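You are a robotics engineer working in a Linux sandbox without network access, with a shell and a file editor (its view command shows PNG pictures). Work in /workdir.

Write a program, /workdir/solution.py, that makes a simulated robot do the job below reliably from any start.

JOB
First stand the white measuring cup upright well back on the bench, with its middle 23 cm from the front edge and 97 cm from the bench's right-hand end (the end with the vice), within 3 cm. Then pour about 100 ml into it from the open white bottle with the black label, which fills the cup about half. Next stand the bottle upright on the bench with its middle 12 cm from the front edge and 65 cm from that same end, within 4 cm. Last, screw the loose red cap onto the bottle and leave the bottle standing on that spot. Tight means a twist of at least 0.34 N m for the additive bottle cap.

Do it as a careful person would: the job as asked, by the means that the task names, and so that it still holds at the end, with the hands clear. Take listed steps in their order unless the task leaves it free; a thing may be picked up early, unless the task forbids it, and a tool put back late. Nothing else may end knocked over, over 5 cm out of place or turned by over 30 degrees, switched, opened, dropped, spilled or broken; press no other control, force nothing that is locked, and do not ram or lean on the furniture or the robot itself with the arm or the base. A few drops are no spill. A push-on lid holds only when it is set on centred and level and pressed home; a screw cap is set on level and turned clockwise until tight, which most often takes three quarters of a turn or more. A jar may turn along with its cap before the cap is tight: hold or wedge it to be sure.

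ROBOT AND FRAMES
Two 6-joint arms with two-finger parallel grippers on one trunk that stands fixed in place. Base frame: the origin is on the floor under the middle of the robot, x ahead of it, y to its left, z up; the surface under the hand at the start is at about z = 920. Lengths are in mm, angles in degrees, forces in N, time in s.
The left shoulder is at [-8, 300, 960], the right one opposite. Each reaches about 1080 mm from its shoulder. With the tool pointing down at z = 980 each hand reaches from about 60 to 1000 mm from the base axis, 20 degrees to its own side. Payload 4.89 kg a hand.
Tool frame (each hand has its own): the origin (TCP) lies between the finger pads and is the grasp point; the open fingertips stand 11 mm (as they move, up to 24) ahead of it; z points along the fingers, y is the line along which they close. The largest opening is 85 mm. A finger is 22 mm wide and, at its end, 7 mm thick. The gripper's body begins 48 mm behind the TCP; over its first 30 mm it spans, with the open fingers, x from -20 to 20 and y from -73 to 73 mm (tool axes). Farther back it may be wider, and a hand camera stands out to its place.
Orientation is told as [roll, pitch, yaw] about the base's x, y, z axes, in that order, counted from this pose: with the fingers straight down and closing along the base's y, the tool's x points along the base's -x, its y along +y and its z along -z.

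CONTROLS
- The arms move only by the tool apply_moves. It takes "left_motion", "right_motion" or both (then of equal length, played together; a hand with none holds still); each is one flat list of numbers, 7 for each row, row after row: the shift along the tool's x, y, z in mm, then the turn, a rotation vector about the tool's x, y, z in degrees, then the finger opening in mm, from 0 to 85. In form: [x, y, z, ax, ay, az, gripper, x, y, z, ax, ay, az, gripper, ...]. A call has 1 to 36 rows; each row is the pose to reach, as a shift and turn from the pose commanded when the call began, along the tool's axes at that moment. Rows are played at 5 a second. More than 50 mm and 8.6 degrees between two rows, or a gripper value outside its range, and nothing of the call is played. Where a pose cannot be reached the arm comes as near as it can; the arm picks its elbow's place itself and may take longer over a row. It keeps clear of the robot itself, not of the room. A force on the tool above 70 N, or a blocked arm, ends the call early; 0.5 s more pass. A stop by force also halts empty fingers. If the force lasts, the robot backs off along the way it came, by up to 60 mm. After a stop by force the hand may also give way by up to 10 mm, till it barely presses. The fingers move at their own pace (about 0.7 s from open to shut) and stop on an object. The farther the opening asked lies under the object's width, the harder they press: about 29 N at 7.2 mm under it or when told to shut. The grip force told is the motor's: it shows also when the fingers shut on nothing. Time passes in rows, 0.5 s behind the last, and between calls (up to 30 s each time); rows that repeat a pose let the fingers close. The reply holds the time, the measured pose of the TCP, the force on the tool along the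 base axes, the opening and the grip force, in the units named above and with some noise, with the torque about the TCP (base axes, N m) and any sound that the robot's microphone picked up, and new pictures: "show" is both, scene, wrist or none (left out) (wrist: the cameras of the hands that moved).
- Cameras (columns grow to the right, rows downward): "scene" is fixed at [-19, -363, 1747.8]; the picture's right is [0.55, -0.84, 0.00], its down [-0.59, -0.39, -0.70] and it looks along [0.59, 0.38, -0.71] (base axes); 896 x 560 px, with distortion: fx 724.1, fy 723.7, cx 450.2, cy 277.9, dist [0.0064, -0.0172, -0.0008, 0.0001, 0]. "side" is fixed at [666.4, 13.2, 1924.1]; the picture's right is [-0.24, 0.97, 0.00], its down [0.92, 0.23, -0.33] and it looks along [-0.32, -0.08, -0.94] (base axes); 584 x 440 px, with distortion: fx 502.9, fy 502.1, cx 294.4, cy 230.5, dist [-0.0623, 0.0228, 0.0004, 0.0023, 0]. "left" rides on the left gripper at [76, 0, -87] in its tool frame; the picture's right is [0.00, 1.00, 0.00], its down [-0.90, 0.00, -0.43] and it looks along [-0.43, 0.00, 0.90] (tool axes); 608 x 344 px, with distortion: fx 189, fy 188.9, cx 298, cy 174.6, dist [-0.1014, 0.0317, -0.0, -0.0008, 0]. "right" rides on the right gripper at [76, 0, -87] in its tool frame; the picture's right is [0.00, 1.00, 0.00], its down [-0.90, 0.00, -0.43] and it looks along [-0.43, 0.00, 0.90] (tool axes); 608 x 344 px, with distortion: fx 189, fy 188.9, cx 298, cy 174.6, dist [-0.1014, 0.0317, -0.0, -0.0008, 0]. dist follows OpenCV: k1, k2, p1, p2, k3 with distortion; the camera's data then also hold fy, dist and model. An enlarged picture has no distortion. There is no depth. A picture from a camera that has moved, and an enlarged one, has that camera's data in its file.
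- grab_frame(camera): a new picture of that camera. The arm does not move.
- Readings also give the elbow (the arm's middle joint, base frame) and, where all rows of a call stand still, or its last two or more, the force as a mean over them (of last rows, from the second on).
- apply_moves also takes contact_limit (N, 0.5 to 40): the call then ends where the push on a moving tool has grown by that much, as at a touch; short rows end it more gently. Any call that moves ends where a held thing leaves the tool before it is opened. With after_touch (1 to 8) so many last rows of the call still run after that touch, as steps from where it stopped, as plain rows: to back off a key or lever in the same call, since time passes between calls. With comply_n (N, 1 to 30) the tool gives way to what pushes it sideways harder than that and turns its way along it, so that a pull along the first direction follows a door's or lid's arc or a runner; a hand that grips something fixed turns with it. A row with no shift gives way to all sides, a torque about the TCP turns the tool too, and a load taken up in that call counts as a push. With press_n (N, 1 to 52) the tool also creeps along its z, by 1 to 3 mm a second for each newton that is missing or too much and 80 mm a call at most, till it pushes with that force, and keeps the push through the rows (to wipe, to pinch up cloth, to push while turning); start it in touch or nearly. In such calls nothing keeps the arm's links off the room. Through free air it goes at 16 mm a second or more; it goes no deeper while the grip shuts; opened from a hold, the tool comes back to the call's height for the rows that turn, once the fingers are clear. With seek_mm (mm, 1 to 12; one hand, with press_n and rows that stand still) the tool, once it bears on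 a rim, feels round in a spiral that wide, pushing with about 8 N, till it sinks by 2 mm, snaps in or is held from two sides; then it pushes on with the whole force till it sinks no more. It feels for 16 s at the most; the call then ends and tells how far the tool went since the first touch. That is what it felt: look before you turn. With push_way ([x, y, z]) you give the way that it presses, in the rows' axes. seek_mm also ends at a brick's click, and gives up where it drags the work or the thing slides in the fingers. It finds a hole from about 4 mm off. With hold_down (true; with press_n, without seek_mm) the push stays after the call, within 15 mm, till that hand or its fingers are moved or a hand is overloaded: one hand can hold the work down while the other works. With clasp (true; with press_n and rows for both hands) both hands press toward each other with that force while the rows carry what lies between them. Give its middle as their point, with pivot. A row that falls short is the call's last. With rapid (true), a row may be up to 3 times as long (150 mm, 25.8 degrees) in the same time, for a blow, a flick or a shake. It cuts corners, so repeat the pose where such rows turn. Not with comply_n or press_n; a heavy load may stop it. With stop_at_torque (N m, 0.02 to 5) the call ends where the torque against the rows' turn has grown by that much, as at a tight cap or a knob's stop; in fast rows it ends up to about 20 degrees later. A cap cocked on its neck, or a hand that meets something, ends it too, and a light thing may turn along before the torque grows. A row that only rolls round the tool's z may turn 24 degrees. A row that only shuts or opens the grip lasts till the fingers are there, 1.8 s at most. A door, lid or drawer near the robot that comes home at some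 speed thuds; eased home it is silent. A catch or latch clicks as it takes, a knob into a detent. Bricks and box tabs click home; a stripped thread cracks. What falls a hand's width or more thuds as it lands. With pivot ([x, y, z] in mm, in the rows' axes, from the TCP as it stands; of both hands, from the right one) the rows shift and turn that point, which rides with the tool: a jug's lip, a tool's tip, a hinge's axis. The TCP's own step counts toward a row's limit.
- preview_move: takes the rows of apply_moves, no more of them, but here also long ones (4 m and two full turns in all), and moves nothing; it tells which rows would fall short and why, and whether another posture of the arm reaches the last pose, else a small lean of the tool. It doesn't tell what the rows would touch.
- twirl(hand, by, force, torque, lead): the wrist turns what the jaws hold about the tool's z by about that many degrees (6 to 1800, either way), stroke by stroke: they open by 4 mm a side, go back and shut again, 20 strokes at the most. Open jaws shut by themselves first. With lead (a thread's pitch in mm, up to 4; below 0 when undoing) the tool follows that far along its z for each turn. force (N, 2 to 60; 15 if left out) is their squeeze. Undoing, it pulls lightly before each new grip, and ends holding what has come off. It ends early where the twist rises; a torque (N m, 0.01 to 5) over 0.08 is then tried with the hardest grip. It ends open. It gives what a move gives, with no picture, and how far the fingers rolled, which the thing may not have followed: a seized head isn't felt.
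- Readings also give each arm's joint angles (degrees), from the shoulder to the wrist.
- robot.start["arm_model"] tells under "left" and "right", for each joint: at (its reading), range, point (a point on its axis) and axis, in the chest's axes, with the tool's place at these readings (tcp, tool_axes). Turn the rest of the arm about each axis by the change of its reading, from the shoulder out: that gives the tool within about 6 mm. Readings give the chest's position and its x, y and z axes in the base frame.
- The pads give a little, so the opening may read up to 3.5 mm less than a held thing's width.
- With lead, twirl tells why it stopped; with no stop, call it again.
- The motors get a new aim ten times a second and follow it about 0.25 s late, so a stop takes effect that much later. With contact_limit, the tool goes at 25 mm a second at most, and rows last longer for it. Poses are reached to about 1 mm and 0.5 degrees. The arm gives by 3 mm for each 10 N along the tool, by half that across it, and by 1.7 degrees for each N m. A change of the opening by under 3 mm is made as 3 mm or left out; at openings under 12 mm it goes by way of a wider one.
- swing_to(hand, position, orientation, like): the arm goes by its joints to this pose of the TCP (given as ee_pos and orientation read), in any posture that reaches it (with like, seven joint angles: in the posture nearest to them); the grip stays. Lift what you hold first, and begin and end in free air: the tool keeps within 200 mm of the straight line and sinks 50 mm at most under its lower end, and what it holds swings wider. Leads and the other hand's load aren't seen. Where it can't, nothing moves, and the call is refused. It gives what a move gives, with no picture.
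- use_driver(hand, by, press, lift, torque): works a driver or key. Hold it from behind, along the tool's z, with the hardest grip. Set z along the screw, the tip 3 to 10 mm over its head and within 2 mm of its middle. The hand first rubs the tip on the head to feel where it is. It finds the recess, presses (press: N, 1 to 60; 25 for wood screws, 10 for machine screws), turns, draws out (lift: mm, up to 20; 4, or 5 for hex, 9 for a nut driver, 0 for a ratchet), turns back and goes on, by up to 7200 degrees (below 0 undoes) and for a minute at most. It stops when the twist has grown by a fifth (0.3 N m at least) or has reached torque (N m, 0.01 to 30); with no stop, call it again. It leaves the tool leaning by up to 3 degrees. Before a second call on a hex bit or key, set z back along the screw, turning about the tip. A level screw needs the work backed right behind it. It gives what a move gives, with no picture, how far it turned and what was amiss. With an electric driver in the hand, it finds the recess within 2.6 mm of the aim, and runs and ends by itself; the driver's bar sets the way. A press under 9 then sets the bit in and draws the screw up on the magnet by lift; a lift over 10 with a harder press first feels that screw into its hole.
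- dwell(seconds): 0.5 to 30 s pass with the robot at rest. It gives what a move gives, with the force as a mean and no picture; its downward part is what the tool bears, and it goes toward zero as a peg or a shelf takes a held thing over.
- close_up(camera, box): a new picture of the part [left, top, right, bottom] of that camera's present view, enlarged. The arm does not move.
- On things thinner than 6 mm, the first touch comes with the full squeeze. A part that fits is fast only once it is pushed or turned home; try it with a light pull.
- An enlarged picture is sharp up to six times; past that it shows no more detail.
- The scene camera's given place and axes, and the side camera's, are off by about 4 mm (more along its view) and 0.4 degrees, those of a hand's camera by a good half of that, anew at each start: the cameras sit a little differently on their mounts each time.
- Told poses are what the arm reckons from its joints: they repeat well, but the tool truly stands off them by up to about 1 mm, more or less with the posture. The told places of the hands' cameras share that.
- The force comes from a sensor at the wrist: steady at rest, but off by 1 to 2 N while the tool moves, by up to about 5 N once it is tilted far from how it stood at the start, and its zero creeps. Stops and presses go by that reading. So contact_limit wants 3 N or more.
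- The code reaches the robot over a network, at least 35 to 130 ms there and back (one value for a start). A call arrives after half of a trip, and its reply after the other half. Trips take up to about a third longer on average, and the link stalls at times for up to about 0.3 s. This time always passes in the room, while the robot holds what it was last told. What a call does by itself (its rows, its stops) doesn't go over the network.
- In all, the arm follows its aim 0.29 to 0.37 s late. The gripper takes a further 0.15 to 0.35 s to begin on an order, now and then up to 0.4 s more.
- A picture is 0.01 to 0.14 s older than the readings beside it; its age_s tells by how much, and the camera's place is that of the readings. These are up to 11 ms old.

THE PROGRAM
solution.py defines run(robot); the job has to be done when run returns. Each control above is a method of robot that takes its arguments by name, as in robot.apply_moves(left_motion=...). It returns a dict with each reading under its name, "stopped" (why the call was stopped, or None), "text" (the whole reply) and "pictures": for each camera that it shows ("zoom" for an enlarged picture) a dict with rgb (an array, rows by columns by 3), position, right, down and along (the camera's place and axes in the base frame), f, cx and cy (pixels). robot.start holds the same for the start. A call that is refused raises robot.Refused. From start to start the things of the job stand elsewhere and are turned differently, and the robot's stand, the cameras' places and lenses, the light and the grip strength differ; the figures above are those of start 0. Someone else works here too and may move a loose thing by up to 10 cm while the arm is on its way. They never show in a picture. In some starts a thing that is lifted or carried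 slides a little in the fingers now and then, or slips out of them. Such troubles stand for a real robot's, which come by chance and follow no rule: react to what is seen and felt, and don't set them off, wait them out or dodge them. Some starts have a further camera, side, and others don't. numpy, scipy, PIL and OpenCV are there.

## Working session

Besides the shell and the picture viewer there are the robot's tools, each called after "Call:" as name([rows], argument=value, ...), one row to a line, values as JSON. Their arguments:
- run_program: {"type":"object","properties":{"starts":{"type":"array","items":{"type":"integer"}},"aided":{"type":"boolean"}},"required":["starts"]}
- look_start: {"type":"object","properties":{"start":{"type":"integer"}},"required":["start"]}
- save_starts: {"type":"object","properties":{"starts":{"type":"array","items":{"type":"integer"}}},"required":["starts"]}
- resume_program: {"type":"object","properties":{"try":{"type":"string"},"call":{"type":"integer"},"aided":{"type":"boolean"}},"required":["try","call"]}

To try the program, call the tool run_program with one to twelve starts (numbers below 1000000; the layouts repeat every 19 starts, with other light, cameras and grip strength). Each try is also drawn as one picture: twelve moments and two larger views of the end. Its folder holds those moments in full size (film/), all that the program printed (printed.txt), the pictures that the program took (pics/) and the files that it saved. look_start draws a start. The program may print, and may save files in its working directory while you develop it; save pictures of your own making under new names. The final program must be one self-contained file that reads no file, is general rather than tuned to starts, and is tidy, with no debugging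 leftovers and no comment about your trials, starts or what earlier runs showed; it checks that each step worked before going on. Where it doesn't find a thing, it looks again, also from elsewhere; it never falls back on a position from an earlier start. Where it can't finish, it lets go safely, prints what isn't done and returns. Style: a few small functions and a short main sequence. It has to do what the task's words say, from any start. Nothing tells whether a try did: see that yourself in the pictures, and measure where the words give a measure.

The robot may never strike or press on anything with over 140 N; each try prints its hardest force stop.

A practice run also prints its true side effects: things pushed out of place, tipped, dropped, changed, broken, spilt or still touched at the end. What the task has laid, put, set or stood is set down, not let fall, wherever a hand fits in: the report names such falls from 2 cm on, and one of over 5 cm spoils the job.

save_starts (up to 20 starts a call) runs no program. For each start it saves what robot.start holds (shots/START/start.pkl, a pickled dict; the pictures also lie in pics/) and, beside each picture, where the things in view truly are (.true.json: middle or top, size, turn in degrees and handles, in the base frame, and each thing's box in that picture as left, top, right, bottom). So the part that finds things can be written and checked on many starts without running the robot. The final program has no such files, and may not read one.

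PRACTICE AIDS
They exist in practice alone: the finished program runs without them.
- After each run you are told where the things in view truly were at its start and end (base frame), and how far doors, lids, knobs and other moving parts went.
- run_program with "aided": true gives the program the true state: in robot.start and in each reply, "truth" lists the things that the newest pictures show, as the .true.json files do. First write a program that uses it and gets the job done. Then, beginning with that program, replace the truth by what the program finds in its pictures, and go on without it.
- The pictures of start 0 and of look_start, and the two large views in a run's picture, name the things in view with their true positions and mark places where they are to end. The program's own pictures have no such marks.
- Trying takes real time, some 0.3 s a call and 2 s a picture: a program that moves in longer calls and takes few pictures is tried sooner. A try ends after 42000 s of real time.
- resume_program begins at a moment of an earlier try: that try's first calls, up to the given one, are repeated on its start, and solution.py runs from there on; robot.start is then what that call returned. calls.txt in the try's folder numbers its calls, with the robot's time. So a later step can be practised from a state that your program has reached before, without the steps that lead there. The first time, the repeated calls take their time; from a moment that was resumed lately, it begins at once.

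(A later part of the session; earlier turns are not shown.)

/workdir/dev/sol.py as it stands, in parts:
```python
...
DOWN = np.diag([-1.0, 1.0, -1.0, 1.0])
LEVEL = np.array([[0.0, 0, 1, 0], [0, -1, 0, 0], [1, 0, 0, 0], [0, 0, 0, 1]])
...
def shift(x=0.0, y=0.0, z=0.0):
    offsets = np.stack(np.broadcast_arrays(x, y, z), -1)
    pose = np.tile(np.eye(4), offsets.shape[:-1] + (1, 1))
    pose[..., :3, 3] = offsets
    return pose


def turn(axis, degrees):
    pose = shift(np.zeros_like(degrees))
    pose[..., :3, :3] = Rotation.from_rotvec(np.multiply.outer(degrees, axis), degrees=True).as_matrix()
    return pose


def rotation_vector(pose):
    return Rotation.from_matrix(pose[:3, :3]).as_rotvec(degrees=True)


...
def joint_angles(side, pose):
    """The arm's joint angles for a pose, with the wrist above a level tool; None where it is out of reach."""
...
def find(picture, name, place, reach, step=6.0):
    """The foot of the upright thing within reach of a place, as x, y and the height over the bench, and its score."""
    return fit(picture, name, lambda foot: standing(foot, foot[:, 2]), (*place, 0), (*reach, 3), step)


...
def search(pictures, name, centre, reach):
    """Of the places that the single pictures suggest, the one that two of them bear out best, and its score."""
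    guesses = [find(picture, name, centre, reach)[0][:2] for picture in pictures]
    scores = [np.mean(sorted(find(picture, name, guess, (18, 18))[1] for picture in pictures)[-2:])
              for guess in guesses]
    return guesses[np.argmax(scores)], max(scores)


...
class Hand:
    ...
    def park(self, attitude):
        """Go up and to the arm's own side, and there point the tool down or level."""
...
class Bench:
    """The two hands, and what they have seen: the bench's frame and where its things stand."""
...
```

```bash
cd /workdir; sed -n 305,331p dev/sol.py; grep -n . runs/011_start35/calls.txt | sed -n '158,176p' | cut -c1-400; echo; grep -n . runs/011_start37/calls.txt | sed -n '104,120p' | cut -c1-400; grep -v -e "vol " -e "tip " runs/011_start37/out.txt | head -70 | cut -c1-150
```

```text
    @property
    def is_level(self):
        return self.pose[2, 2] > -0.7

    def move(self, *goals, speed=240.0, **options):
        """Go through the goals in straight legs. Only a contact limit may end this early; tells whether it did."""
        origin, poses = self.pose, []
        for start, goal in zip((origin, *goals), goals):
            step = np.linalg.inv(start) @ goal
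            spin = rotation_vector(step)
            count = int(max(np.linalg.norm(step[:3, 3]) * 5 / speed, np.linalg.norm(spin) / 8)) + 1
            poses += [start @ shift(*step[:3, 3] * part) @ turn(spin, part) for part in np.arange(1, count + 1) / count]
        for first in range(0, len(poses), 36):
            steps = [np.linalg.inv(origin) @ pose for pose in poses[first:first + 36]]
            rows = [float(value) for step in steps for value in (*step[:3, 3], *rotation_vector(step), self.opening)]
            self.reply = self.robot.apply_moves(**{f"{self.side}_motion": rows}, **options)
            stop = self.reply["stopped"]
            if stop and "as was asked" in stop:
                return True
            if stop:
                raise Setback(f"the {self.side} hand was stopped: {stop}")
            origin = origin @ steps[-1]
        miss = np.linalg.inv(self.pose) @ goals[-1]
        if np.linalg.norm(miss[:3, 3]) > 15 or np.linalg.norm(rotation_vector(miss)) > 6:
            raise Setback(f"the {self.side} hand fell short of its aim")
        return False
158:158 117.2 s apply_moves
159:159 117.2 s grab_frame
160:160 117.4 s close_up
161:161 118.6 s apply_moves
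162:162 118.6 s grab_frame
163:163 118.8 s close_up
164:164 120.0 s apply_moves
165:165 122.9 s apply_moves
166:166 124.1 s apply_moves
167:167 125.2 s apply_moves
168:168 126.7 s apply_moves
169:169 127.9 s apply_moves
170:170 129.0 s apply_moves
171:171 130.0 s apply_moves
172:172 131.1 s apply_moves
173:173 132.2 s apply_moves
174:174 133.6 s apply_moves

104:104 97.2 s grab_frame
105:105 97.5 s close_up
106:106 98.4 s apply_moves
107:107 98.5 s grab_frame
108:108 98.7 s close_up
109:109 99.7 s apply_moves
110:110 99.8 s grab_frame
111:111 100.0 s close_up
112:112 100.9 s apply_moves
113:113 101.0 s grab_frame
114:114 101.2 s close_up
115:115 102.2 s apply_moves
116:116 103.2 s apply_moves
117:117 105.6 s apply_moves
118:118 106.5 s apply_moves
119:119 107.6 s apply_moves
120:120 109.8 s apply_moves
[8 8.0] search cup [439.2 236.8] 0.61 [-1.8  0.8]
[8 8.0] search bottle [660.3 -93.9] 0.68 [0.3 1.1]
[8 8.0] search cap [ 518.3 -297.8] 0.43 [-1.7  2.2]
[10 13.8] fit sight cup [440.  236.1  -0.6] 0.68 err [-1.   0.1 -0.6] tilt 0.0/0 t0.08
[12 15.1] fit sight cup [440.7 236.2  -1.3] 0.82 err [-0.3  0.2 -1.3] tilt 0.0/0 t0.08
[14 16.4] fit sight cup [466.6 182.6  -1.2] 0.72 err [-0.4  1.6 -1.2] tilt 0.0/0 t0.08
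[17 19.1] fit sight cup [474.1 165.4  -0.9] 0.70 err [-0.9  0.4 -0.9] tilt 0.0/0 t0.08
[19 20.4] fit sight cup [473.9 165.5  -1.2] 0.70 err [-1.1  0.5 -1.2] tilt 0.0/0 t0.08
[21 21.7] fit sight cup [474.3 165.7  -1.2] 0.82 err [-0.7  0.7 -1.2] tilt 0.0/0 t0.08
[23 23.0] fit sight cup [474.2 165.9  -1.3] 0.83 err [-0.8  0.9 -1.3] tilt 0.0/0 t0.07
[25 24.5] fit sight cup [474.3 166.   -0.8] 0.67 err [-0.7  1.  -0.8] tilt 0.0/0 t0.07
[28 28.2] fit grip cup [-2.   1.4  5.3  1. ] 0.61 err [ 0.9  1.3 -5.3] tilt 1.0/0 t0.14
[28 28.2] route [[609.0, 204.0]] t0.12
[30 29.8] fit watch_load cup [-1.5  1.   3.8  0.6] 0.60 err [ 0.5  1.2 -3.4] tilt 0.7/0 t0.12
[32 31.9] fit watch_load cup [-2.   1.5  4.8  1.1] 0.60 err [ 0.8  0.6 -4.9] tilt 1.4/0 t0.12
[33 34.1] STOP apply_moves stopped in row 1 (left hand): the force on the tool changed by as much  1299.5
[36 37.1] fit sight cup [608.5 204.7  -0.8] 0.74 err [-0.5 -0.3 -0.8] tilt 0.0/0 t0.07
[38 38.8] fit __init__ cup [610.4 204.8  -1.7] 0.87 err [ 1.4 -0.2 -1.7] tilt 0.0/0 t0.04
[44 49.9] fit sight bottle [663.6 -95.    0.5] 0.56 err [ 3.6 -0.   0.5] tilt 0.0/0 t0.07
[46 52.7] fit sight bottle [661.  -95.3   1.1] 0.68 err [ 1.  -0.3  1.1] tilt 0.0/0 t0.07
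[48 54.0] fit sight bottle [660.7 -95.8   0.7] 0.67 err [ 0.7 -0.8  0.7] tilt 0.0/0 t0.07
[50 55.4] fit sight bottle [660.7 -95.9  -0.1] 0.46 err [ 0.7 -0.9 -0.1] tilt 0.0/0 t0.07
[53 58.8] fit grip bottle [ 0.4  1.2  1.2 -0.8] 0.48 err [ 1.9 -1.1  0.4] tilt 0.8/0 t0.11
[54 59.9] route [[549.0, -86.0], [579.0, 64.0], [594.0, 100.0]] t0.12
[56 62.2] fit watch_load bottle [-24.8   1.1   8.1  -1.9] 0.55 err [ 2.  -0.7  0.8] tilt 1.9/0 t0.13
the bottle slipped in the fingers
[63 68.8] fit sight bottle [670.4 -96.1   0.8] 0.57 err [ 3.4 -0.1  0.8] tilt 0.0/0 t0.08
[65 70.0] fit sight bottle [670.2 -95.8   0.5] 0.56 err [3.2 0.2 0.5] tilt 0.0/0 t0.06
[67 71.8] fit sight bottle [667.9 -96.1   1.2] 0.70 err [ 0.9 -0.1  1.2] tilt 0.0/0 t0.06
[69 73.1] fit sight bottle [667.9 -96.4   0.7] 0.67 err [ 0.9 -0.4  0.7] tilt 0.0/0 t0.07
[71 74.6] fit sight bottle [667.2 -96.8   0.1] 0.49 err [ 0.2 -0.8  0.1] tilt 0.0/0 t0.07
[74 78.1] fit grip bottle [ 0.2  0.3  1.7 -0.6] 0.50 err [ 1.9 -1.1  0.2] tilt 0.6/0 t0.11
[75 79.2] route [[549.0, -86.0], [579.0, 64.0], [594.0, 100.0]] t0.12
[77 80.5] fit watch_load bottle [ 1.1  0.2  2.3 -0.7] 0.53 err [ 2.5 -1.2  0.2] tilt 0.8/0 t0.11
[79 82.4] fit watch_load bottle [ 0.9  0.5  1.1 -1.4] 0.45 err [ 1.3 -1.1  0.2] tilt 1.4/0 t0.11
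[81 84.8] fit watch_load bottle [ 0.9  0.3  1.6 -0.4] 0.41 err [ 1.9 -0.9  0.8] tilt 0.2/1 t0.12
[83 86.1] fit watch_load bottle [-5.3  0.  -0.6 -0.4] 0.50 err [ 0.7 -0.4  0.6] tilt 0.4/2 t0.12
[86 89.5] fit watch_load bottle [-5.9  2.4  7.2  0.5] 0.36 err [ 8.5 -2.8  2.4] tilt 55.9/56 t0.12
[89 90.8] fit watch_load bottle [-6.2  2.4  6.9  0.9] 0.35 err [ 8.  -2.9  2.1] tilt 58.0/58 t0.11
[92 92.0] fit watch_load bottle [-5.4  2.6  6.8  0.4] 0.33 err [ 7.6 -2.7  3. ] tilt 60.1/60 t0.11
[95 93.3] fit watch_load bottle [-4.7  0.8  2.1  1.4] 0.30 err [3.8 0.1 2. ] tilt 61.9/62 t0.11
[98 94.6] fit watch_load bottle [-5.1  2.7  7.7  0.6] 0.34 err [ 8.5 -2.3  3.3] tilt 64.3/64 t0.11
[101 95.9] fit watch_load bottle [-5.2  2.4  7.1  0.3] 0.32 err [ 8.  -1.9  3.2] tilt 65.8/66 t0.12
[104 97.1] fit watch_load bottle [-4.8  2.5  7.   0.5] 0.29 err [ 8.5 -1.5  3.6] tilt 67.8/68 t0.13
[107 98.4] fit watch_load bottle [-4.3  0.3  0.8  2.3] 0.33 err [2.  1.3 0.8] tilt 70.0/70 t0.12
[110 99.7] fit watch_load bottle [-4.2  0.2  0.9  2.1] 0.34 err [2.1 0.3 1.8] tilt 70.0/70 t0.15
[113 100.9] fit watch_load bottle [-4.1  0.3  0.3  1.9] 0.32 err [1.6 0.4 0.9] tilt 70.0/70 t0.12
the right hand fell short of its aim
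[117 105.6] STOP apply_moves stopped in row 4 (right hand): the force on the tool changed by as muc  1015.5
[118 106.5] STOP apply_moves stopped in row 1 (right hand): the force on the tool changed by as muc  1015.2
[119 107.6] STOP apply_moves stopped in row 1 (right hand): the force on the tool changed by as muc  1015.8
the right hand fell short of its aim; not done: pour, stand bottle, screw cap, review
the right hand fell short of its aim
[126 116.4] end wall 236
```

View /workdir/runs/011_start37/film.png

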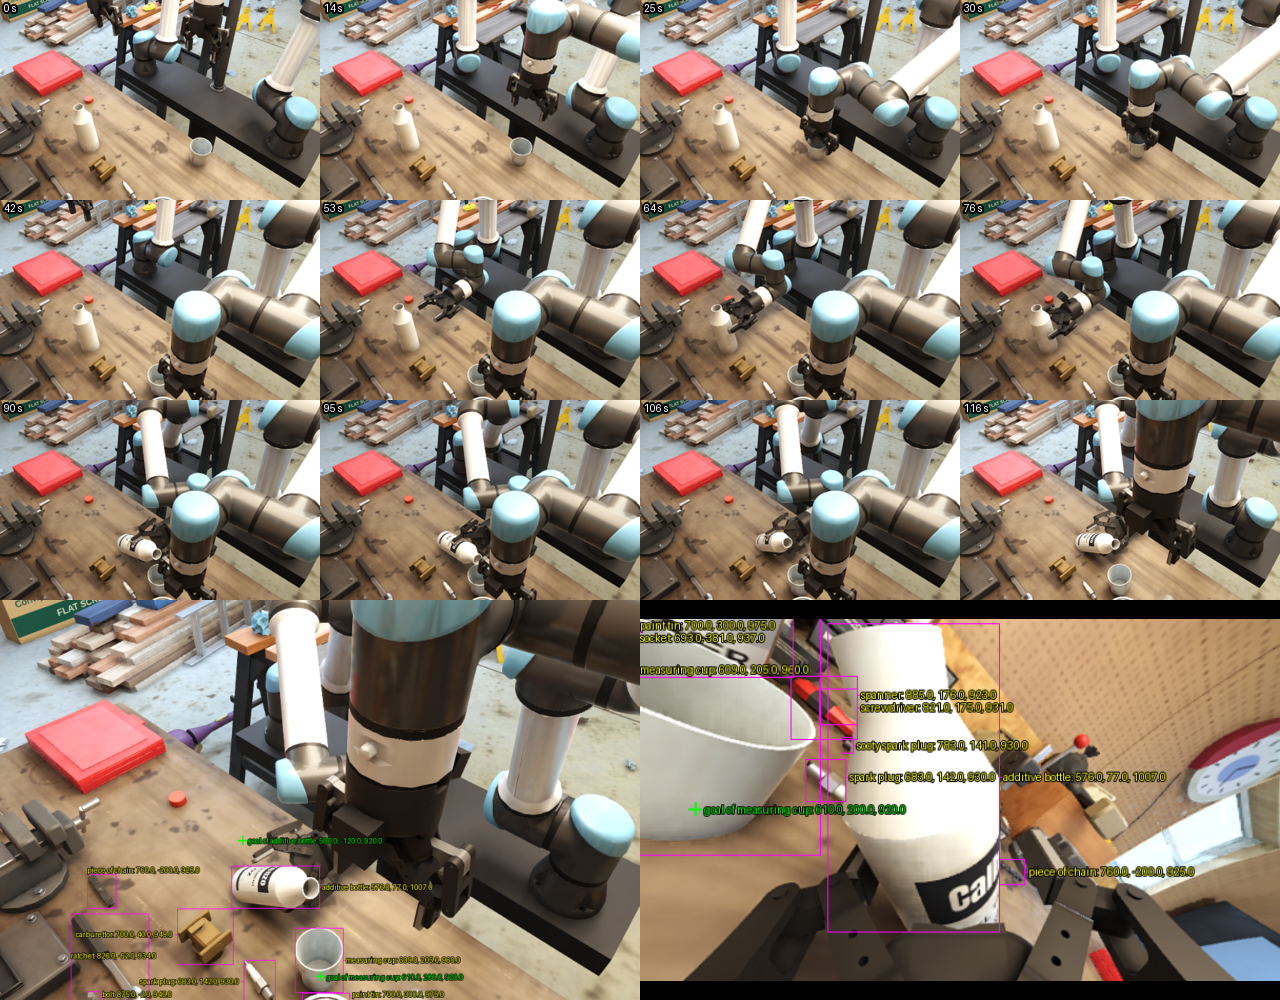

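```bash
cd /workdir; cp solution.py dev/solution_011.py; cat > solution.py <<'EOF'
import numpy as np
def run(robot):
    r = robot.dwell(seconds=0.5)
    for k in ('right_ee_pos','right_orientation','right_joint angles','right_elbow','left_ee_pos','left_joint angles','left_elbow','right_ft_force'):
        print(k, r[k])
    for rows in ([0,0,0,0,0,5,0],[0,0,0,0,0,-5,0],[0,0,0,0,0,-20,0],[0,0,-10,0,0,0,0],[0,0,10,0,0,0,0],[10,0,0,0,0,0,0],[-10,0,0,0,0,0,0],[0,10,0,0,0,0,0],[0,-10,0,0,0,0,0]):
        print(rows, robot.preview_move(right_motion=rows)['text'][:400])
    r = robot.apply_moves(right_motion=[0,0,0,0,0,-5,0])
    print(r['text'][:900])
EOF
cat runs/011_start37/printed.txt | tail -5 | cut -c1-300
```

```text
the bottle slipped in the fingers
the right hand fell short of its aim
the right hand fell short of its aim; not done: pour, stand bottle, screw cap, review
the right hand fell short of its aim
 sim 116.4 wall 236
```

Call:
resume_program(try="011_start37", call=112)

```text
start 37: the program ran to its end; ended at 104 s after 11 calls; force stops 0; side effects: additive bottle tipped; additive bottle is still touched; picture: runs/012_start37/film.png
truly, at the start (base frame, mm): measuring cup middle [441.0, 236.0, 960.0], turned 83.0 degrees; long workbench top [830.0, 450.0, 920.0], turned 180.0 degrees; additive bottle middle [660.0, -95.0, 1020.0], turned -13.0 degrees; additive bottle cap middle [520.0, -300.0, 929.0], turned 180.0 degrees; bench vice screw handle middle [708.0, -314.0, 1001.0], turned to 840.0 degrees (shut 0.0, open 4800.0)
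truly, at the end (base frame, mm): measuring cup middle [609.0, 205.0, 960.0], turned 81.0 degrees; long workbench top [830.0, 450.0, 920.0], turned 180.0 degrees; additive bottle middle [587.0, 101.0, 1014.0], turned -11.0 degrees; paint tin middle [700.0, 300.0, 975.0], turned -90.0 degrees; spark plug middle [683.0, 142.0, 930.0], turned -100.0 degrees; carburettor middle [700.0, 40.0, 949.0], turned -90.0 degrees; socket middle [694.0, 230.0, 938.0], turned -88.0 degrees; piston middle [759.0, 389.0, 946.0], turned -92.0 degrees; socket middle [690.0, 425.0, 937.0], turned -87.0 degrees; sooty spark plug middle [783.0, 141.0, 930.0], turned -85.0 degrees; socket middle [688.0, 471.0, 936.0], turned -90.0 degrees; spark test button middle [810.0, 470.0, 988.0], slid to -0.0 (shut 0.0, open 5.0); fitted spark plug middle [870.0, 340.0, 991.0], turned -176.0 degrees; screwdriver middle [821.0, 175.0, 931.0], turned -93.0 degrees; cylinder head middle [870.0, 340.0, 943.0], turned -176.0 degrees; ratchet middle [826.0, -62.0, 934.0], turned -93.0 degrees
truly, parts that move: bench vice screw handle turns from 0 (shut) to 4800 (open) degrees: 840 at the start, 840 to 840 on the way, 840 at the end; bench vice jaw slides from 0 (shut) to 80 (open) mm: 14 at the start, 14 to 14 on the way, 14 at the end; chain splitter lever turns from 0 (shut) to 70 (open) degrees: -0 at the start, -0 to -0 on the way, -0 at the end; socket case lid turns from 0 (shut) to 115 (open) degrees: -0 at the start, -0 to -0 on the way, -0 at the end; spark test button slides from 0 (shut) to 5 (open) mm: -0 at the start, -0 to -0 on the way, -0 at the end
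right_ee_pos [588.8, 106.9, 1015.8]
right_orientation [89.6, 19.9, -99.1]
right_joint angles [50.7, 39.3, 0.0, 76.6, 25.1, -149.7, -69.4]
right_elbow [224.9, -207.1, 1289.1]
left_ee_pos [654.5, 324.8, 1100.0]
left_joint angles [-3.7, 13.1, 0.0, 81.5, 94.6, 90.1, -3.8]
left_elbow [157.2, 419.1, 1374.1]
right_ft_force [-3.1, 1.1, -2.1]
[0, 0, 0, 0, 0, 5, 0] every row is in reach
[0, 0, 0, 0, 0, -5, 0] every row is in reach
[0, 0, 0, 0, 0, -20, 0] every row is in reach
[0, 0, -10, 0, 0, 0, 0] right hand would fall short: row 1 (row 1: the arm would meet the robot's body; short by 10.0 mm and 0.0 degrees; another posture of the arm reaches the last pose)
[0, 0, 10, 0, 0, 0, 0] every row is in reach
[10, 0, 0, 0, 0, 0, 0] right hand would fall short: row 1 (row 1: the arm would meet the robot's body; short by 9.0 mm and 0.0 degrees; another posture of the arm reaches the last pose)
[-10, 0, 0, 0, 0, 0, 0] every row is in reach
[0, 10, 0, 0, 0, 0, 0] every row is in reach
[0, -10, 0, 0, 0, 0, 0] right hand would fall short: row 1 (row 1: the arm would meet the robot's body; short by 7.0 mm and 0.0 degrees; another posture of the arm reaches the last pose)
clock: 103.8
left_ee_pos: [654.5, 324.8, 1100.0]
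left_orientation: [0.1, 0.1, -0.1]
left_ft_force: [-0.2, -1.3, -0.1]
left_ft_torque: [0.19, -0.02, 0.0]
left_width: 85.1
left_grip_force: 0.1
left_joint angles: [-3.7, 13.1, 0.0, 81.5, 94.6, 90.1, -3.8]
left_elbow: [157.2, 419.1, 1374.1]
right_ee_pos: [588.8, 107.0, 1016.0]
right_orientation: [89.8, 15.1, -99.1]
right_ft_force: [-3.0, 0.5, -2.4]
right_ft_torque: [0.19, -0.08, -0.04]
right_width: 59.6
right_grip_force: 27.6
right_joint angles: [50.7, 39.3, 0.0, 76.8, 25.7, -149.7, -74.6]
right_elbow: [224.9, -207.1, 1289.1]
right joints allow a turn about the tool's z of: [250.0, -100.0]
chest position: [0.1, -0.0, 959.8]
chest axes: [[1.0, 0.0, 0.0], [0.0, 1.0, 0.0], [0.0, 0.0, 1.0]]
```

```bash
cd /workdir; cat dev/sol.py > solution.py; cat >> solution.py <<'EOF'

def run(robot):
    import re
    b = Bench(robot); b.left.park(DOWN); h = b.right; h.park(LEVEL)
    f = open('out.txt', 'w')
    def scan(poses):
        o = np.linalg.inv(h.pose)
        rows = [float(v) for p in poses for v in (*(o @ p)[:3, 3], *rotation_vector(o @ p), 85)]
        return robot.preview_move(right_motion=rows)['text']
    for head in (-8, 10, -30):
      for x in (480, 590, 700):
        for z in (1015, 1130):
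            ys = np.arange(-100, 400, 14.0)
            poses = [shift(x, y, z) @ turn(Z, head) @ LEVEL for y in ys]
            t = scan(poses)
            m = re.search(r'rows? (\d+)', t)
            k = int(m.group(1)) - 1 if m else None
            print(head, x, z, None if k is None else (ys[k], joint_angles('right', poses[k])), t[:150], file=f)
    h.park(DOWN)
    for x in (420, 470, 540, 610, 700):
        for z in (980, 1170, 1300):
            ys = np.arange(-100, 400, 14.0)
            poses = [shift(x, y, z) @ DOWN for y in ys]
            t = scan(poses)
            m = re.search(r'rows? (\d+)', t)
            k = int(m.group(1)) - 1 if m else None
            print('down', x, z, None if k is None else (ys[k], joint_angles('right', poses[k])), t[:150], file=f)
    f.close()
EOF
```

```text
(no output)
```

Call:
run_program(starts=[37])

```text
start 37: the program ran to its end; ended at 22 s after 43 calls; force stops 0; side effects: none; picture: runs/013_start37/film.png
truly, at the start (base frame, mm): measuring cup middle [441.0, 236.0, 960.0], turned 83.0 degrees; long workbench top [830.0, 450.0, 920.0], turned 180.0 degrees; additive bottle middle [660.0, -95.0, 1020.0], turned -13.0 degrees; additive bottle cap middle [520.0, -300.0, 929.0], turned 180.0 degrees; bench vice screw handle middle [708.0, -314.0, 1001.0], turned to 840.0 degrees (shut 0.0, open 4800.0)
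truly, at the end (base frame, mm): measuring cup middle [441.0, 236.0, 960.0], turned 83.0 degrees; long workbench top [830.0, 450.0, 920.0], turned 180.0 degrees; additive bottle middle [660.0, -95.0, 1020.0], turned -13.0 degrees; socket case lid middle [538.0, -610.0, 956.0], turned to -0.0 degrees (shut 0.0, open 115.0); socket case middle [540.0, -610.0, 931.0], turned -90.0 degrees; additive bottle cap middle [520.0, -300.0, 929.0], turned 180.0 degrees; bench vice screw handle middle [708.0, -314.0, 1001.0], turned to 840.0 degrees (shut 0.0, open 4800.0); socket middle [688.0, 471.0, 936.0], turned -90.0 degrees; socket middle [690.0, 425.0, 937.0], turned -87.0 degrees; paint tin middle [700.0, 300.0, 975.0], turned -90.0 degrees
truly, parts that move: bench vice screw handle turns from 0 (shut) to 4800 (open) degrees: 840 at the start, 840 to 840 on the way, 840 at the end; bench vice jaw slides from 0 (shut) to 80 (open) mm: 14 at the start, 14 to 14 on the way, 14 at the end; socket case lid turns from 0 (shut) to 115 (open) degrees: -0 at the start, -0 to -0 on the way, -0 at the end
```

```bash
cd /workdir; cut -c1-230 runs/013_start37/out.txt
```

```text
-8 480 1015 (np.float64(194.0), array([  62.94286265,   44.2325905 ,    0.        ,   68.1893599 ,
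         22.4219504 , -160.94286265,    0.        ])) right hand would fall short: row 22, 23, 24, 25, 26, 27, 28, 29, 30, 31, 32, 33, 34, 35, 36 (row 22: the arm would meet the other arm; short by 12.0 m
-8 480 1130 (np.float64(320.0), None) right hand would fall short: row 31, 32, 33, 34, 35, 36 (row 31: joint 3 at its end (1 is at the shoulder); short by 8.0 mm and 0.0 degrees; no clear 
-8 590 1015 (np.float64(320.0), None) right hand would fall short: row 31, 32, 33, 34, 35, 36 (row 31: joint 3 at its end (1 is at the shoulder); short by 12.0 mm and 0.0 degrees; no clear
-8 590 1130 (np.float64(292.0), None) right hand would fall short: row 29, 30, 31, 32, 33, 34, 35, 36 (row 29: joint 3 at its end (1 is at the shoulder); short by 16.0 mm and 0.0 degrees; 
-8 700 1015 (np.float64(264.0), None) right hand would fall short: row 27, 28, 29, 30, 31, 32, 33, 34, 35, 36 (row 27: joint 3 at its end (1 is at the shoulder); short by 8.0 mm and 0.0 de
-8 700 1130 (np.float64(236.0), None) right hand would fall short: row 25, 26, 27, 28, 29, 30, 31, 32, 33, 34, 35, 36 (row 25: joint 3 at its end (1 is at the shoulder); short by 15.0 mm a
10 480 1015 (np.float64(278.0), array([  63.16595782,   45.38843917,    0.        ,   66.08134225,
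         21.46978142, -143.16595782,    0.        ])) right hand would fall short: row 28, 29, 30, 31, 32, 33, 34, 35, 36 (row 28: the arm would meet the other arm; short by 17.0 mm and 0.0 degrees; no cl
10 480 1130 (np.float64(390.0), None) right hand would fall short: row 36 (row 36: joint 3 at its end (1 is at the shoulder); short by 5.0 mm and 0.0 degrees; no clear posture reaches the 
10 590 1015 (np.float64(390.0), None) right hand would fall short: row 36 (row 36: joint 3 at its end (1 is at the shoulder); short by 7.0 mm and 0.0 degrees; no clear posture reaches the 
10 590 1130 (np.float64(362.0), None) right hand would fall short: row 34, 35, 36 (row 34: joint 3 at its end (1 is at the shoulder); short by 12.0 mm and 0.0 degrees; no clear posture rea
10 700 1015 (np.float64(334.0), None) right hand would fall short: row 32, 33, 34, 35, 36 (row 32: joint 3 at its end (1 is at the shoulder); short by 4.0 mm and 0.0 degrees; no clear post
10 700 1130 (np.float64(306.0), None) right hand would fall short: row 30, 31, 32, 33, 34, 35, 36 (row 30: joint 3 at its end (1 is at the shoulder); short by 11.0 mm and 0.0 degrees; no c
-30 480 1015 (np.float64(-58.0), None) right hand would fall short: row 4, 5, 6, 7, 8, 9, 10, 11, 12, 13, 14, 15, 16, 17, 18, 19, 20, 21, 22, 23, 24, 25, 26, 27, 28, 29, 30, 31, 32, 33, 34,
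-30 480 1130 (np.float64(-58.0), None) right hand would fall short: row 4, 5, 6, 7, 8, 9, 10, 11, 12, 13, 14, 15, 16, 17, 18, 19, 20, 21, 22, 23, 24, 25, 26, 27, 28, 29, 30, 31, 32, 33, 34,
-30 590 1015 (np.float64(82.0), None) right hand would fall short: row 14, 15, 16, 17, 18, 19, 20, 21, 22, 23, 24, 25, 26, 27, 28, 29, 30, 31, 32, 33, 34, 35, 36 (row 14: joint 5 at its en
-30 590 1130 (np.float64(82.0), None) right hand would fall short: row 14, 15, 16, 17, 18, 19, 20, 21, 22, 23, 24, 25, 26, 27, 28, 29, 30, 31, 32, 33, 34, 35, 36 (row 14: joint 5 at its en
-30 700 1015 (np.float64(166.0), None) right hand would fall short: row 20, 21, 22, 23, 24, 25, 26, 27, 28, 29, 30, 31, 32, 33, 34, 35, 36 (row 20: joint 3, 5 at its end (1 is at the should
-30 700 1130 (np.float64(138.0), None) right hand would fall short: row 18, 19, 20, 21, 22, 23, 24, 25, 26, 27, 28, 29, 30, 31, 32, 33, 34, 35, 36 (row 18: joint 3 at its end (1 is at the s
down 420 980 None every row is in reach
down 420 1170 (np.float64(292.0), None) right hand would fall short: row 29, 30, 31, 32, 33, 34, 35, 36 (row 29: joint 3 at its end (1 is at the shoulder); short by 4.0 mm and 0.0 degrees; n
down 420 1300 (np.float64(180.0), None) right hand would fall short: row 21, 22, 23, 24, 25, 26, 27, 28, 29, 30, 31, 32, 33, 34, 35, 36 (row 21: joint 3 at its end (1 is at the shoulder); sh
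down 470 980 (np.float64(376.0), None) right hand would fall short: row 35, 36 (row 35: joint 3 at its end (1 is at the shoulder); short by 9.0 mm and 0.0 degrees; no clear posture reaches 
down 470 1170 (np.float64(278.0), None) right hand would fall short: row 28, 29, 30, 31, 32, 33, 34, 35, 36 (row 28: joint 3 at its end (1 is at the shoulder); short by 16.0 mm and 0.0 degre
down 470 1300 (np.float64(152.0), None) right hand would fall short: row 19, 20, 21, 22, 23, 24, 25, 26, 27, 28, 29, 30, 31, 32, 33, 34, 35, 36 (row 19: joint 3 at its end (1 is at the shoul
down 540 980 (np.float64(334.0), None) right hand would fall short: row 32, 33, 34, 35, 36 (row 32: joint 3 at its end (1 is at the shoulder); short by 8.0 mm and 0.0 degrees; no clear post
down 540 1170 (np.float64(222.0), None) right hand would fall short: row 24, 25, 26, 27, 28, 29, 30, 31, 32, 33, 34, 35, 36 (row 24: joint 3 at its end (1 is at the shoulder); short by 8.0 m
down 540 1300 (np.float64(82.0), None) right hand would fall short: row 14, 15, 16, 17, 18, 19, 20, 21, 22, 23, 24, 25, 26, 27, 28, 29, 30, 31, 32, 33, 34, 35, 36 (row 14: joint 3 at its en
down 610 980 (np.float64(292.0), None) right hand would fall short: row 29, 30, 31, 32, 33, 34, 35, 36 (row 29: joint 3 at its end (1 is at the shoulder); short by 16.0 mm and 0.0 degrees; 
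down 610 1170 (np.float64(166.0), None) right hand would fall short: row 20, 21, 22, 23, 24, 25, 26, 27, 28, 29, 30, 31, 32, 33, 34, 35, 36 (row 20: joint 3 at its end (1 is at the shoulder)
down 610 1300 (np.float64(12.0), None) right hand would fall short: row 9, 10, 11, 12, 13, 14, 15, 16, 17, 18, 19, 20, 21, 22, 23, 24, 25, 26, 27, 28, 29, 30, 31, 32, 33, 34, 35, 36 (row 9:
down 700 980 (np.float64(208.0), None) right hand would fall short: row 23, 24, 25, 26, 27, 28, 29, 30, 31, 32, 33, 34, 35, 36 (row 23: joint 3 at its end (1 is at the shoulder); short by 1
down 700 1170 (np.float64(68.0), None) right hand would fall short: row 13, 14, 15, 16, 17, 18, 19, 20, 21, 22, 23, 24, 25, 26, 27, 28, 29, 30, 31, 32, 33, 34, 35, 36 (row 13: joint 3 at it
down 700 1300 (np.float64(-100.0), None) right hand would fall short: row 1, 2, 3, 4, 5, 6, 7, 8, 9, 10, 11, 12, 13, 14, 15, 16, 17, 18, 19, 20, 21, 22, 23, 24, 25, 26, 27, 28, 29, 30, 31, 32
```

```bash
cd /workdir; cat dev/sol.py > solution.py; cat >> solution.py <<'EOF'

def run(robot):
    import re
    b = Bench(robot); b.left.park(DOWN); h = b.right; h.park(LEVEL)
    f = open('out.txt', 'w')
    def scan(poses):
        o = np.linalg.inv(h.pose)
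        rows = [float(v) for p in poses for v in (*(o @ p)[:3, 3], *rotation_vector(o @ p), 85)]
        return robot.preview_move(right_motion=rows)['text']
    for pitch in (0, 8, -8):
        for roll in (0, 20, 40, 55, 70, 85, 100, 115):
            hs = np.arange(15, -21, -1.0)
            poses = [shift(590, 110, 1020) @ turn(Z, a) @ turn(Y, pitch) @ turn(X, -roll) @ LEVEL for a in hs]
            t = scan(poses)
            m = re.search(r'rows? (\d+)', t)
            k = int(m.group(1)) - 1 if m else None
            q = None if k is None else joint_angles('right', poses[k])
            print(pitch, roll, None if k is None else hs[k], None if q is None else np.round(q).tolist(), t[t.find('('):][:60], file=f)
    f.close()
EOF
```

```text
(no output)
```

Call:
run_program(starts=[37])

```text
start 37: the program ran to its end; ended at 14 s after 30 calls; force stops 0; side effects: none; picture: runs/014_start37/film.png
truly, at the start (base frame, mm): measuring cup middle [441.0, 236.0, 960.0], turned 83.0 degrees; long workbench top [830.0, 450.0, 920.0], turned 180.0 degrees; additive bottle middle [660.0, -95.0, 1020.0], turned -13.0 degrees; additive bottle cap middle [520.0, -300.0, 929.0], turned 180.0 degrees; bench vice screw handle middle [708.0, -314.0, 1001.0], turned to 840.0 degrees (shut 0.0, open 4800.0)
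truly, at the end (base frame, mm): measuring cup middle [441.0, 236.0, 960.0], turned 83.0 degrees; long workbench top [830.0, 450.0, 920.0], turned 180.0 degrees; additive bottle middle [660.0, -95.0, 1020.0], turned -13.0 degrees; additive bottle cap middle [520.0, -300.0, 929.0], turned 180.0 degrees; bench vice screw handle middle [708.0, -314.0, 1001.0], turned to 840.0 degrees (shut 0.0, open 4800.0); socket middle [688.0, 471.0, 936.0], turned -90.0 degrees; socket middle [690.0, 425.0, 937.0], turned -87.0 degrees; bench vice jaw middle [785.0, -320.0, 999.0], slid to 14.0 (shut 0.0, open 80.0); paint tin middle [700.0, 300.0, 975.0], turned -90.0 degrees; socket middle [693.0, 381.0, 937.0], turned -86.0 degrees
truly, parts that move: bench vice screw handle turns from 0 (shut) to 4800 (open) degrees: 840 at the start, 840 to 840 on the way, 840 at the end; bench vice jaw slides from 0 (shut) to 80 (open) mm: 14 at the start, 14 to 14 on the way, 14 at the end
```

```bash
cd /workdir; cut -c1-230 runs/014_start37/out.txt; grep -v -e "vol " -e "tip " -e watch_load runs/011_start23/out.txt | tail -32 | cut -c1-150
```

```text
0 0 None None h
0 20 None None h
0 40 -9.0 [51.0, 39.0, 0.0, 76.0, 25.0, -150.0, -40.0] (row 25: the arm would meet the robot's body; short by 0.0 m
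0 55 -9.0 [51.0, 39.0, 0.0, 76.0, 25.0, -150.0, -55.0] (row 25: the arm would meet the robot's body; short by 0.0 m
0 70 -9.0 [51.0, 39.0, 0.0, 76.0, 25.0, -150.0, -70.0] (row 25: the arm would meet the robot's body; short by 0.0 m
0 85 -12.0 [51.0, 41.0, 0.0, 73.0, 24.0, -153.0, -85.0] (row 28: the arm would meet the robot's body; short by 0.0 m
0 100 -17.0 [52.0, 44.0, 0.0, 68.0, 22.0, -159.0, -100.0] (row 33: the arm would meet the robot's body; short by 0.0 m
0 115 None None h
8 0 None None h
8 20 None None h
8 40 None None h
8 55 -11.0 [51.0, 43.0, 0.0, 65.0, 2.0, -151.0, -40.0] (row 27: the arm would meet the robot's body; short by 0.0 m
8 70 -11.0 [51.0, 43.0, 0.0, 65.0, 2.0, -151.0, -55.0] (row 27: the arm would meet the robot's body; short by 0.0 m
8 85 -11.0 [51.0, 43.0, 0.0, 65.0, 2.0, -151.0, -70.0] (row 27: the arm would meet the robot's body; short by 0.0 m
8 100 -13.0 [51.0, 44.0, 0.0, 63.0, -1.0, -153.0, -84.0] (row 29: the arm would meet the robot's body; short by 0.0 m
8 115 -17.0 [52.0, 48.0, 0.0, 57.0, -7.0, -157.0, -95.0] (row 33: the arm would meet the robot's body; short by 0.0 m
-8 0 None None h
-8 20 -11.0 [51.0, 40.0, 0.0, 82.0, 48.0, -151.0, -35.0] (row 27: the arm would meet the robot's body; short by 0.0 m
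-8 40 -10.0 [51.0, 39.0, 0.0, 83.0, 48.0, -150.0, -54.0] (row 26: the arm would meet the robot's body; short by 0.0 m
-8 55 -10.0 [51.0, 39.0, 0.0, 83.0, 48.0, -150.0, -69.0] (row 26: the arm would meet the robot's body; short by 0.0 m
-8 70 -13.0 [51.0, 40.0, 0.0, 81.0, 49.0, -153.0, -86.0] (row 29: the arm would meet the robot's body; short by 0.0 m
-8 85 None None h
-8 100 None None h
-8 115 None None h
[214 186.6] fit sight bottle [ 492.3 -118.7    3.7] 0.62 err [-1.7  1.3  3.7] tilt 0.0/0 t0.06
[216 188.1] fit sight bottle [ 492.6 -118.9    3.3] 0.64 err [-1.4  1.1  3.3] tilt 0.0/0 t0.06
[218 189.5] fit sight bottle [ 491.5 -117.7    2.8] 0.37 err [-2.5  2.3  2.8] tilt 0.0/0 t0.06
[221 192.9] fit grip bottle [ 3.5  0.7  3.5 -2.7] 0.52 err [-1.   0.7  3.5] tilt 2.7/0 t0.11
[223 195.5] fit pinpoint neck [ 493.3 -120.5   -6.1] 0.90 err [-0.7  0.5 -6.1] tilt 0.0/0 t0.03
[225 196.8] fit pinpoint neck [ 493.8 -120.3   -5.6] 0.94 err [-0.2  0.7 -5.6] tilt 0.0/0 t0.03
[228 199.3] fit sight cap [ 514.9 -301.6    0.5] 0.60 err [-5.1 -1.6  0.5] tilt 0.0/0 t0.03
[230 200.7] fit sight cap [ 514.6 -300.5    1.5] 0.82 err [-5.4 -0.5  1.5] tilt 0.0/0 t0.03
[232 202.1] fit sight cap [ 515.2 -299.7    0.9] 0.95 err [-4.8  0.3  0.9] tilt 0.0/0 t0.04
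[235 205.3] fit pinpoint cap [ 518.  -298.9   -3.4] 0.76 err [-2.   0.1 -3.4] tilt 0.0/0 t0.03
[235 205.3] fit grip cap [-2.3  0.1  3.  -0. ] 0.76 err [-2.2  0.2 -3. ] tilt 0.0/0 t0.02
[242 211.9] STOP apply_moves stopped in row 5 (right hand): the force on the tool changed by as muc  1147.6
[243 239.0] STOP twirl the twist at the wrist rose to the torque asked for 256.0 1145.9
[247 243.4] fit pinpoint cap [ 491.3 -120.    -2.5] 0.60 err [-1.7  1.  -3.5] tilt 0.0/0 t0.03
[247 243.4] fit grip cap [-1.7  0.1  2.2 -0.1] 0.60 err [-1.9  1.1 -3.2] tilt 0.1/0 t0.02
[248 244.9] STOP apply_moves stopped in row 4 (right hand): the force on the tool changed by as muc  1148.8
[251 247.3] tighten True [  1.  -1. 109.]
[268 276.6] search cup [604.2 196. ] 0.54 [-4.8 -3. ]
[268 276.6] search bottle [654.4 299.4] 0.31 [161.4 419.4]
the right hand cannot get at the bottle
[275 290.9] fit sight bottle [668.  257.3   0.3] 0.40 err [175.  377.3   0.3] tilt 0.0/0 t0.07
[282 296.6] search bottle [669.6 260.7] 0.31 [176.6 380.7]
the right hand cannot get at the bottle
[285 299.6] fit sight bottle [670.  261.1   0.5] 0.38 err [177.  381.1   0.5] tilt 0.0/0 t0.07
the right hand cannot get at the bottle
[288 301.8] fit sight bottle [670.3 262.5   0.2] 0.36 err [177.3 382.5   0.2] tilt 0.0/0 t0.07
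the right hand cannot get at the bottle
[291 303.9] fit sight bottle [670.2 262.    0.3] 0.36 err [177.2 382.    0.3] tilt 0.0/0 t0.07
the right hand cannot get at the bottle
[294 306.1] fit sight bottle [670.1 261.8   0.3] 0.36 err [177.1 381.8   0.3] tilt 0.0/0 t0.08
the bottle does not stand on its spot; not done: review
[300 312.0] end wall 1145
```

```bash
cd /workdir; python3 - <<'EOF'
import re,glob,collections,numpy as np
S=collections.defaultdict(list)
for f in sorted(glob.glob('runs/01[01]_*/out.txt')+glob.glob('runs/009_*/out.txt')):
    for l in open(f):
        m=re.search(r'fit (sight) (\w+) \[(.*?)\] (\S+) err \[(.*?)\]',l)
        if m:
            e=np.hypot(*[float(x) for x in m.group(5).split()][:2]); S[(m.group(2),'sight',e<15)].append(float(m.group(4)))
        m=re.search(r'search (\w+) \[(.*?)\] (\S+) \[(.*?)\]',l)
        if m:
            e=np.hypot(*[float(x) for x in m.group(4).split()][:2]); S[(m.group(1),'search'+('0' if l.startswith('[8 ') else '1'),e<15)].append(float(m.group(3)))
for k in sorted(S): print(k,len(S[k]),sorted(S[k])[:14], '...',max(S[k]))
EOF
for s in 21; do grep -v -e "vol " -e "tip " -e watch_load runs/011_start$s/out.txt | cut -c1-110; done
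```

```text
('bottle', 'search0', np.True_) 12 [0.5, 0.57, 0.67, 0.68, 0.69, 0.73, 0.74, 0.76, 0.76, 0.78, 0.78, 0.79] ... 0.79
('bottle', 'search1', np.False_) 2 [0.31, 0.31] ... 0.31
('bottle', 'search1', np.True_) 1 [0.45] ... 0.45
('bottle', 'sight', np.False_) 5 [0.36, 0.36, 0.36, 0.38, 0.4] ... 0.4
('bottle', 'sight', np.True_) 105 [0.37, 0.37, 0.39, 0.39, 0.41, 0.42, 0.42, 0.42, 0.44, 0.45, 0.45, 0.46, 0.47, 0.47] ... 0.75
('cap', 'search0', np.True_) 12 [0.4, 0.43, 0.52, 0.54, 0.6, 0.61, 0.7, 0.71, 0.71, 0.71, 0.72, 0.72] ... 0.72
('cap', 'sight', np.True_) 30 [0.51, 0.6, 0.64, 0.67, 0.7, 0.76, 0.76, 0.76, 0.77, 0.79, 0.79, 0.8, 0.82, 0.84] ... 0.98
('cup', 'search0', np.True_) 12 [0.54, 0.54, 0.6, 0.6, 0.61, 0.61, 0.61, 0.61, 0.62, 0.63, 0.68, 0.69] ... 0.69
('cup', 'search1', np.True_) 3 [0.54, 0.56, 0.6] ... 0.6
('cup', 'sight', np.False_) 1 [0.14] ... 0.14
('cup', 'sight', np.True_) 93 [0.58, 0.59, 0.63, 0.65, 0.66, 0.66, 0.66, 0.67, 0.67, 0.67, 0.67, 0.67, 0.68, 0.68] ... 0.85
[8 7.7] search cup [517.9 214.9] 0.61 [-2.1  4.9]
[8 7.7] search bottle [ 527.7 -123.7] 0.76 [-1.3  4.3]
[8 7.7] search cap [ 517.5 -297.9] 0.52 [-2.5  2.1]
[10 13.7] fit sight cup [518.3 211.   -0.7] 0.73 err [-1.7  1.  -0.7] tilt 0.0/0 t0.08
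[12 15.1] fit sight cup [518.7 211.9  -1.4] 0.81 err [-1.3  1.9 -1.4] tilt 0.0/0 t0.08
[14 16.4] fit sight cup [518.5 211.7  -1.3] 0.81 err [-1.5  1.7 -1.3] tilt 0.0/0 t0.07
[16 17.9] fit sight cup [518.9 211.7  -1.2] 0.66 err [-1.1  1.7 -1.2] tilt 0.0/0 t0.07
[19 21.1] fit grip cup [-2.   2.9  5.4  1.4] 0.58 err [ 0.4  2.6 -5.4] tilt 1.4/0 t0.14
[19 21.1] route [[609.0, 201.0]] t0.14
[24 26.7] STOP apply_moves stopped in row 1 (left hand): the force on the tool changed by as much  1300.5
[27 29.7] fit sight cup [607.8 202.9  -0.8] 0.72 err [-1.2  1.9 -0.8] tilt 0.0/0 t0.09
[29 31.5] fit __init__ cup [608.4 203.5  -1.2] 0.93 err [-0.6  2.5 -1.2] tilt 0.0/0 t0.04
[35 41.6] fit sight bottle [ 531.4 -129.2    0.2] 0.67 err [ 2.4 -1.2  0.2] tilt 0.0/0 t0.06
[37 43.5] fit sight bottle [ 527.9 -129.9    1.6] 0.68 err [-1.1 -1.9  1.6] tilt 0.0/0 t0.07
[39 44.8] fit sight bottle [ 527.5 -129.7    1.5] 0.66 err [-1.5 -1.7  1.5] tilt 0.0/0 t0.07
[41 46.4] fit sight bottle [ 527.  -129.4    0.9] 0.39 err [-2.  -1.4  0.9] tilt 0.0/0 t0.06
[44 49.9] fit grip bottle [ 2.4  0.7  3.3 -0.6] 0.40 err [ 1.3 -1.1  2.4] tilt 0.6/0 t0.12
[45 51.0] route [[579.0, 61.0], [593.0, 98.0]] t0.12
the cup holds about 103 ml
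[142 101.6] route [[579.0, 61.0], [498.0, -119.0]] t0.11
[149 108.7] STOP apply_moves stopped in row 1 (right hand): the force on the tool changed by as muc  1038.1
[153 112.9] fit sight bottle [ 502.9 -117.9    0.6] 0.59 err [ 0.9 -0.9  0.6] tilt 0.0/0 t0.06
[163 134.5] fit sight bottle [ 502.7 -118.8    0.1] 0.56 err [ 0.7 -1.8  0.1] tilt 0.0/0 t0.07
[165 136.3] fit sight bottle [ 501.  -118.1    1. ] 0.67 err [-1.  -1.1  1. ] tilt 0.0/0 t0.06
[167 137.7] fit sight bottle [ 500.8 -117.8    0.8] 0.65 err [-1.2 -0.8  0.8] tilt 0.0/0 t0.06
[169 139.1] fit sight bottle [ 500.4 -117.9    0.6] 0.45 err [-1.6 -0.9  0.6] tilt 0.0/0 t0.06
[172 142.6] fit grip bottle [ 0.9  2.3  2.9 -2.4] 0.51 err [-0.6 -1.1  0.9] tilt 2.4/0 t0.10
[174 146.0] fit pinpoint neck [ 499.8 -119.1   -3.7] 0.90 err [-1.2  0.9 -3.7] tilt 0.0/0 t0.03
[176 148.2] fit pinpoint neck [ 499.7 -118.7   -2.1] 0.96 err [-1.3  1.3 -2.1] tilt 0.0/0 t0.04
[179 150.8] fit sight cap [ 516.1 -299.4    0.6] 0.64 err [-3.9  0.6  0.6] tilt 0.0/0 t0.04
[181 152.4] fit sight cap [ 516.2 -299.6    1.5] 0.84 err [-3.8  0.4  1.5] tilt 0.0/0 t0.04
[183 153.9] fit sight cap [ 515.8 -299.4    3.3] 0.90 err [-4.2  0.6  3.3] tilt 0.0/0 t0.04
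[186 157.1] fit pinpoint cap [ 517.6 -298.    -0.1] 0.76 err [-2.4  1.  -0.1] tilt 0.0/0 t0.03
[186 157.1] fit grip cap [ 0.1  0.  -0.2 -0. ] 0.76 err [-2.6  1.   0.2] tilt 0.0/0 t0.02
[193 164.0] STOP apply_moves stopped in row 6 (right hand): the force on the tool changed by as muc  1152.7
[194 192.7] STOP twirl the twist at the wrist rose to the torque asked for 255.0 1150.6
[198 197.4] fit pinpoint cap [ 498.1 -119.2    1.1] 0.61 err [-2.9  0.8  0.1] tilt 0.0/0 t0.03
[198 197.4] fit grip cap [ 1.   0.  -1.4 -0. ] 0.61 err [-3.1  0.9  0.4] tilt 0.0/0 t0.03
[199 199.0] STOP apply_moves stopped in row 4 (right hand): the force on the tool changed by as muc  1153.7
[202 201.6] tighten True [  0.  -1. 110.]
[219 230.0] search cup [607.7 201.6] 0.60 [-1.3  0.6]
[219 230.0] search bottle [ 498.3 -113.9] 0.45 [-1.7  5.1]
the job is done
[225 239.5] end wall 1130
```

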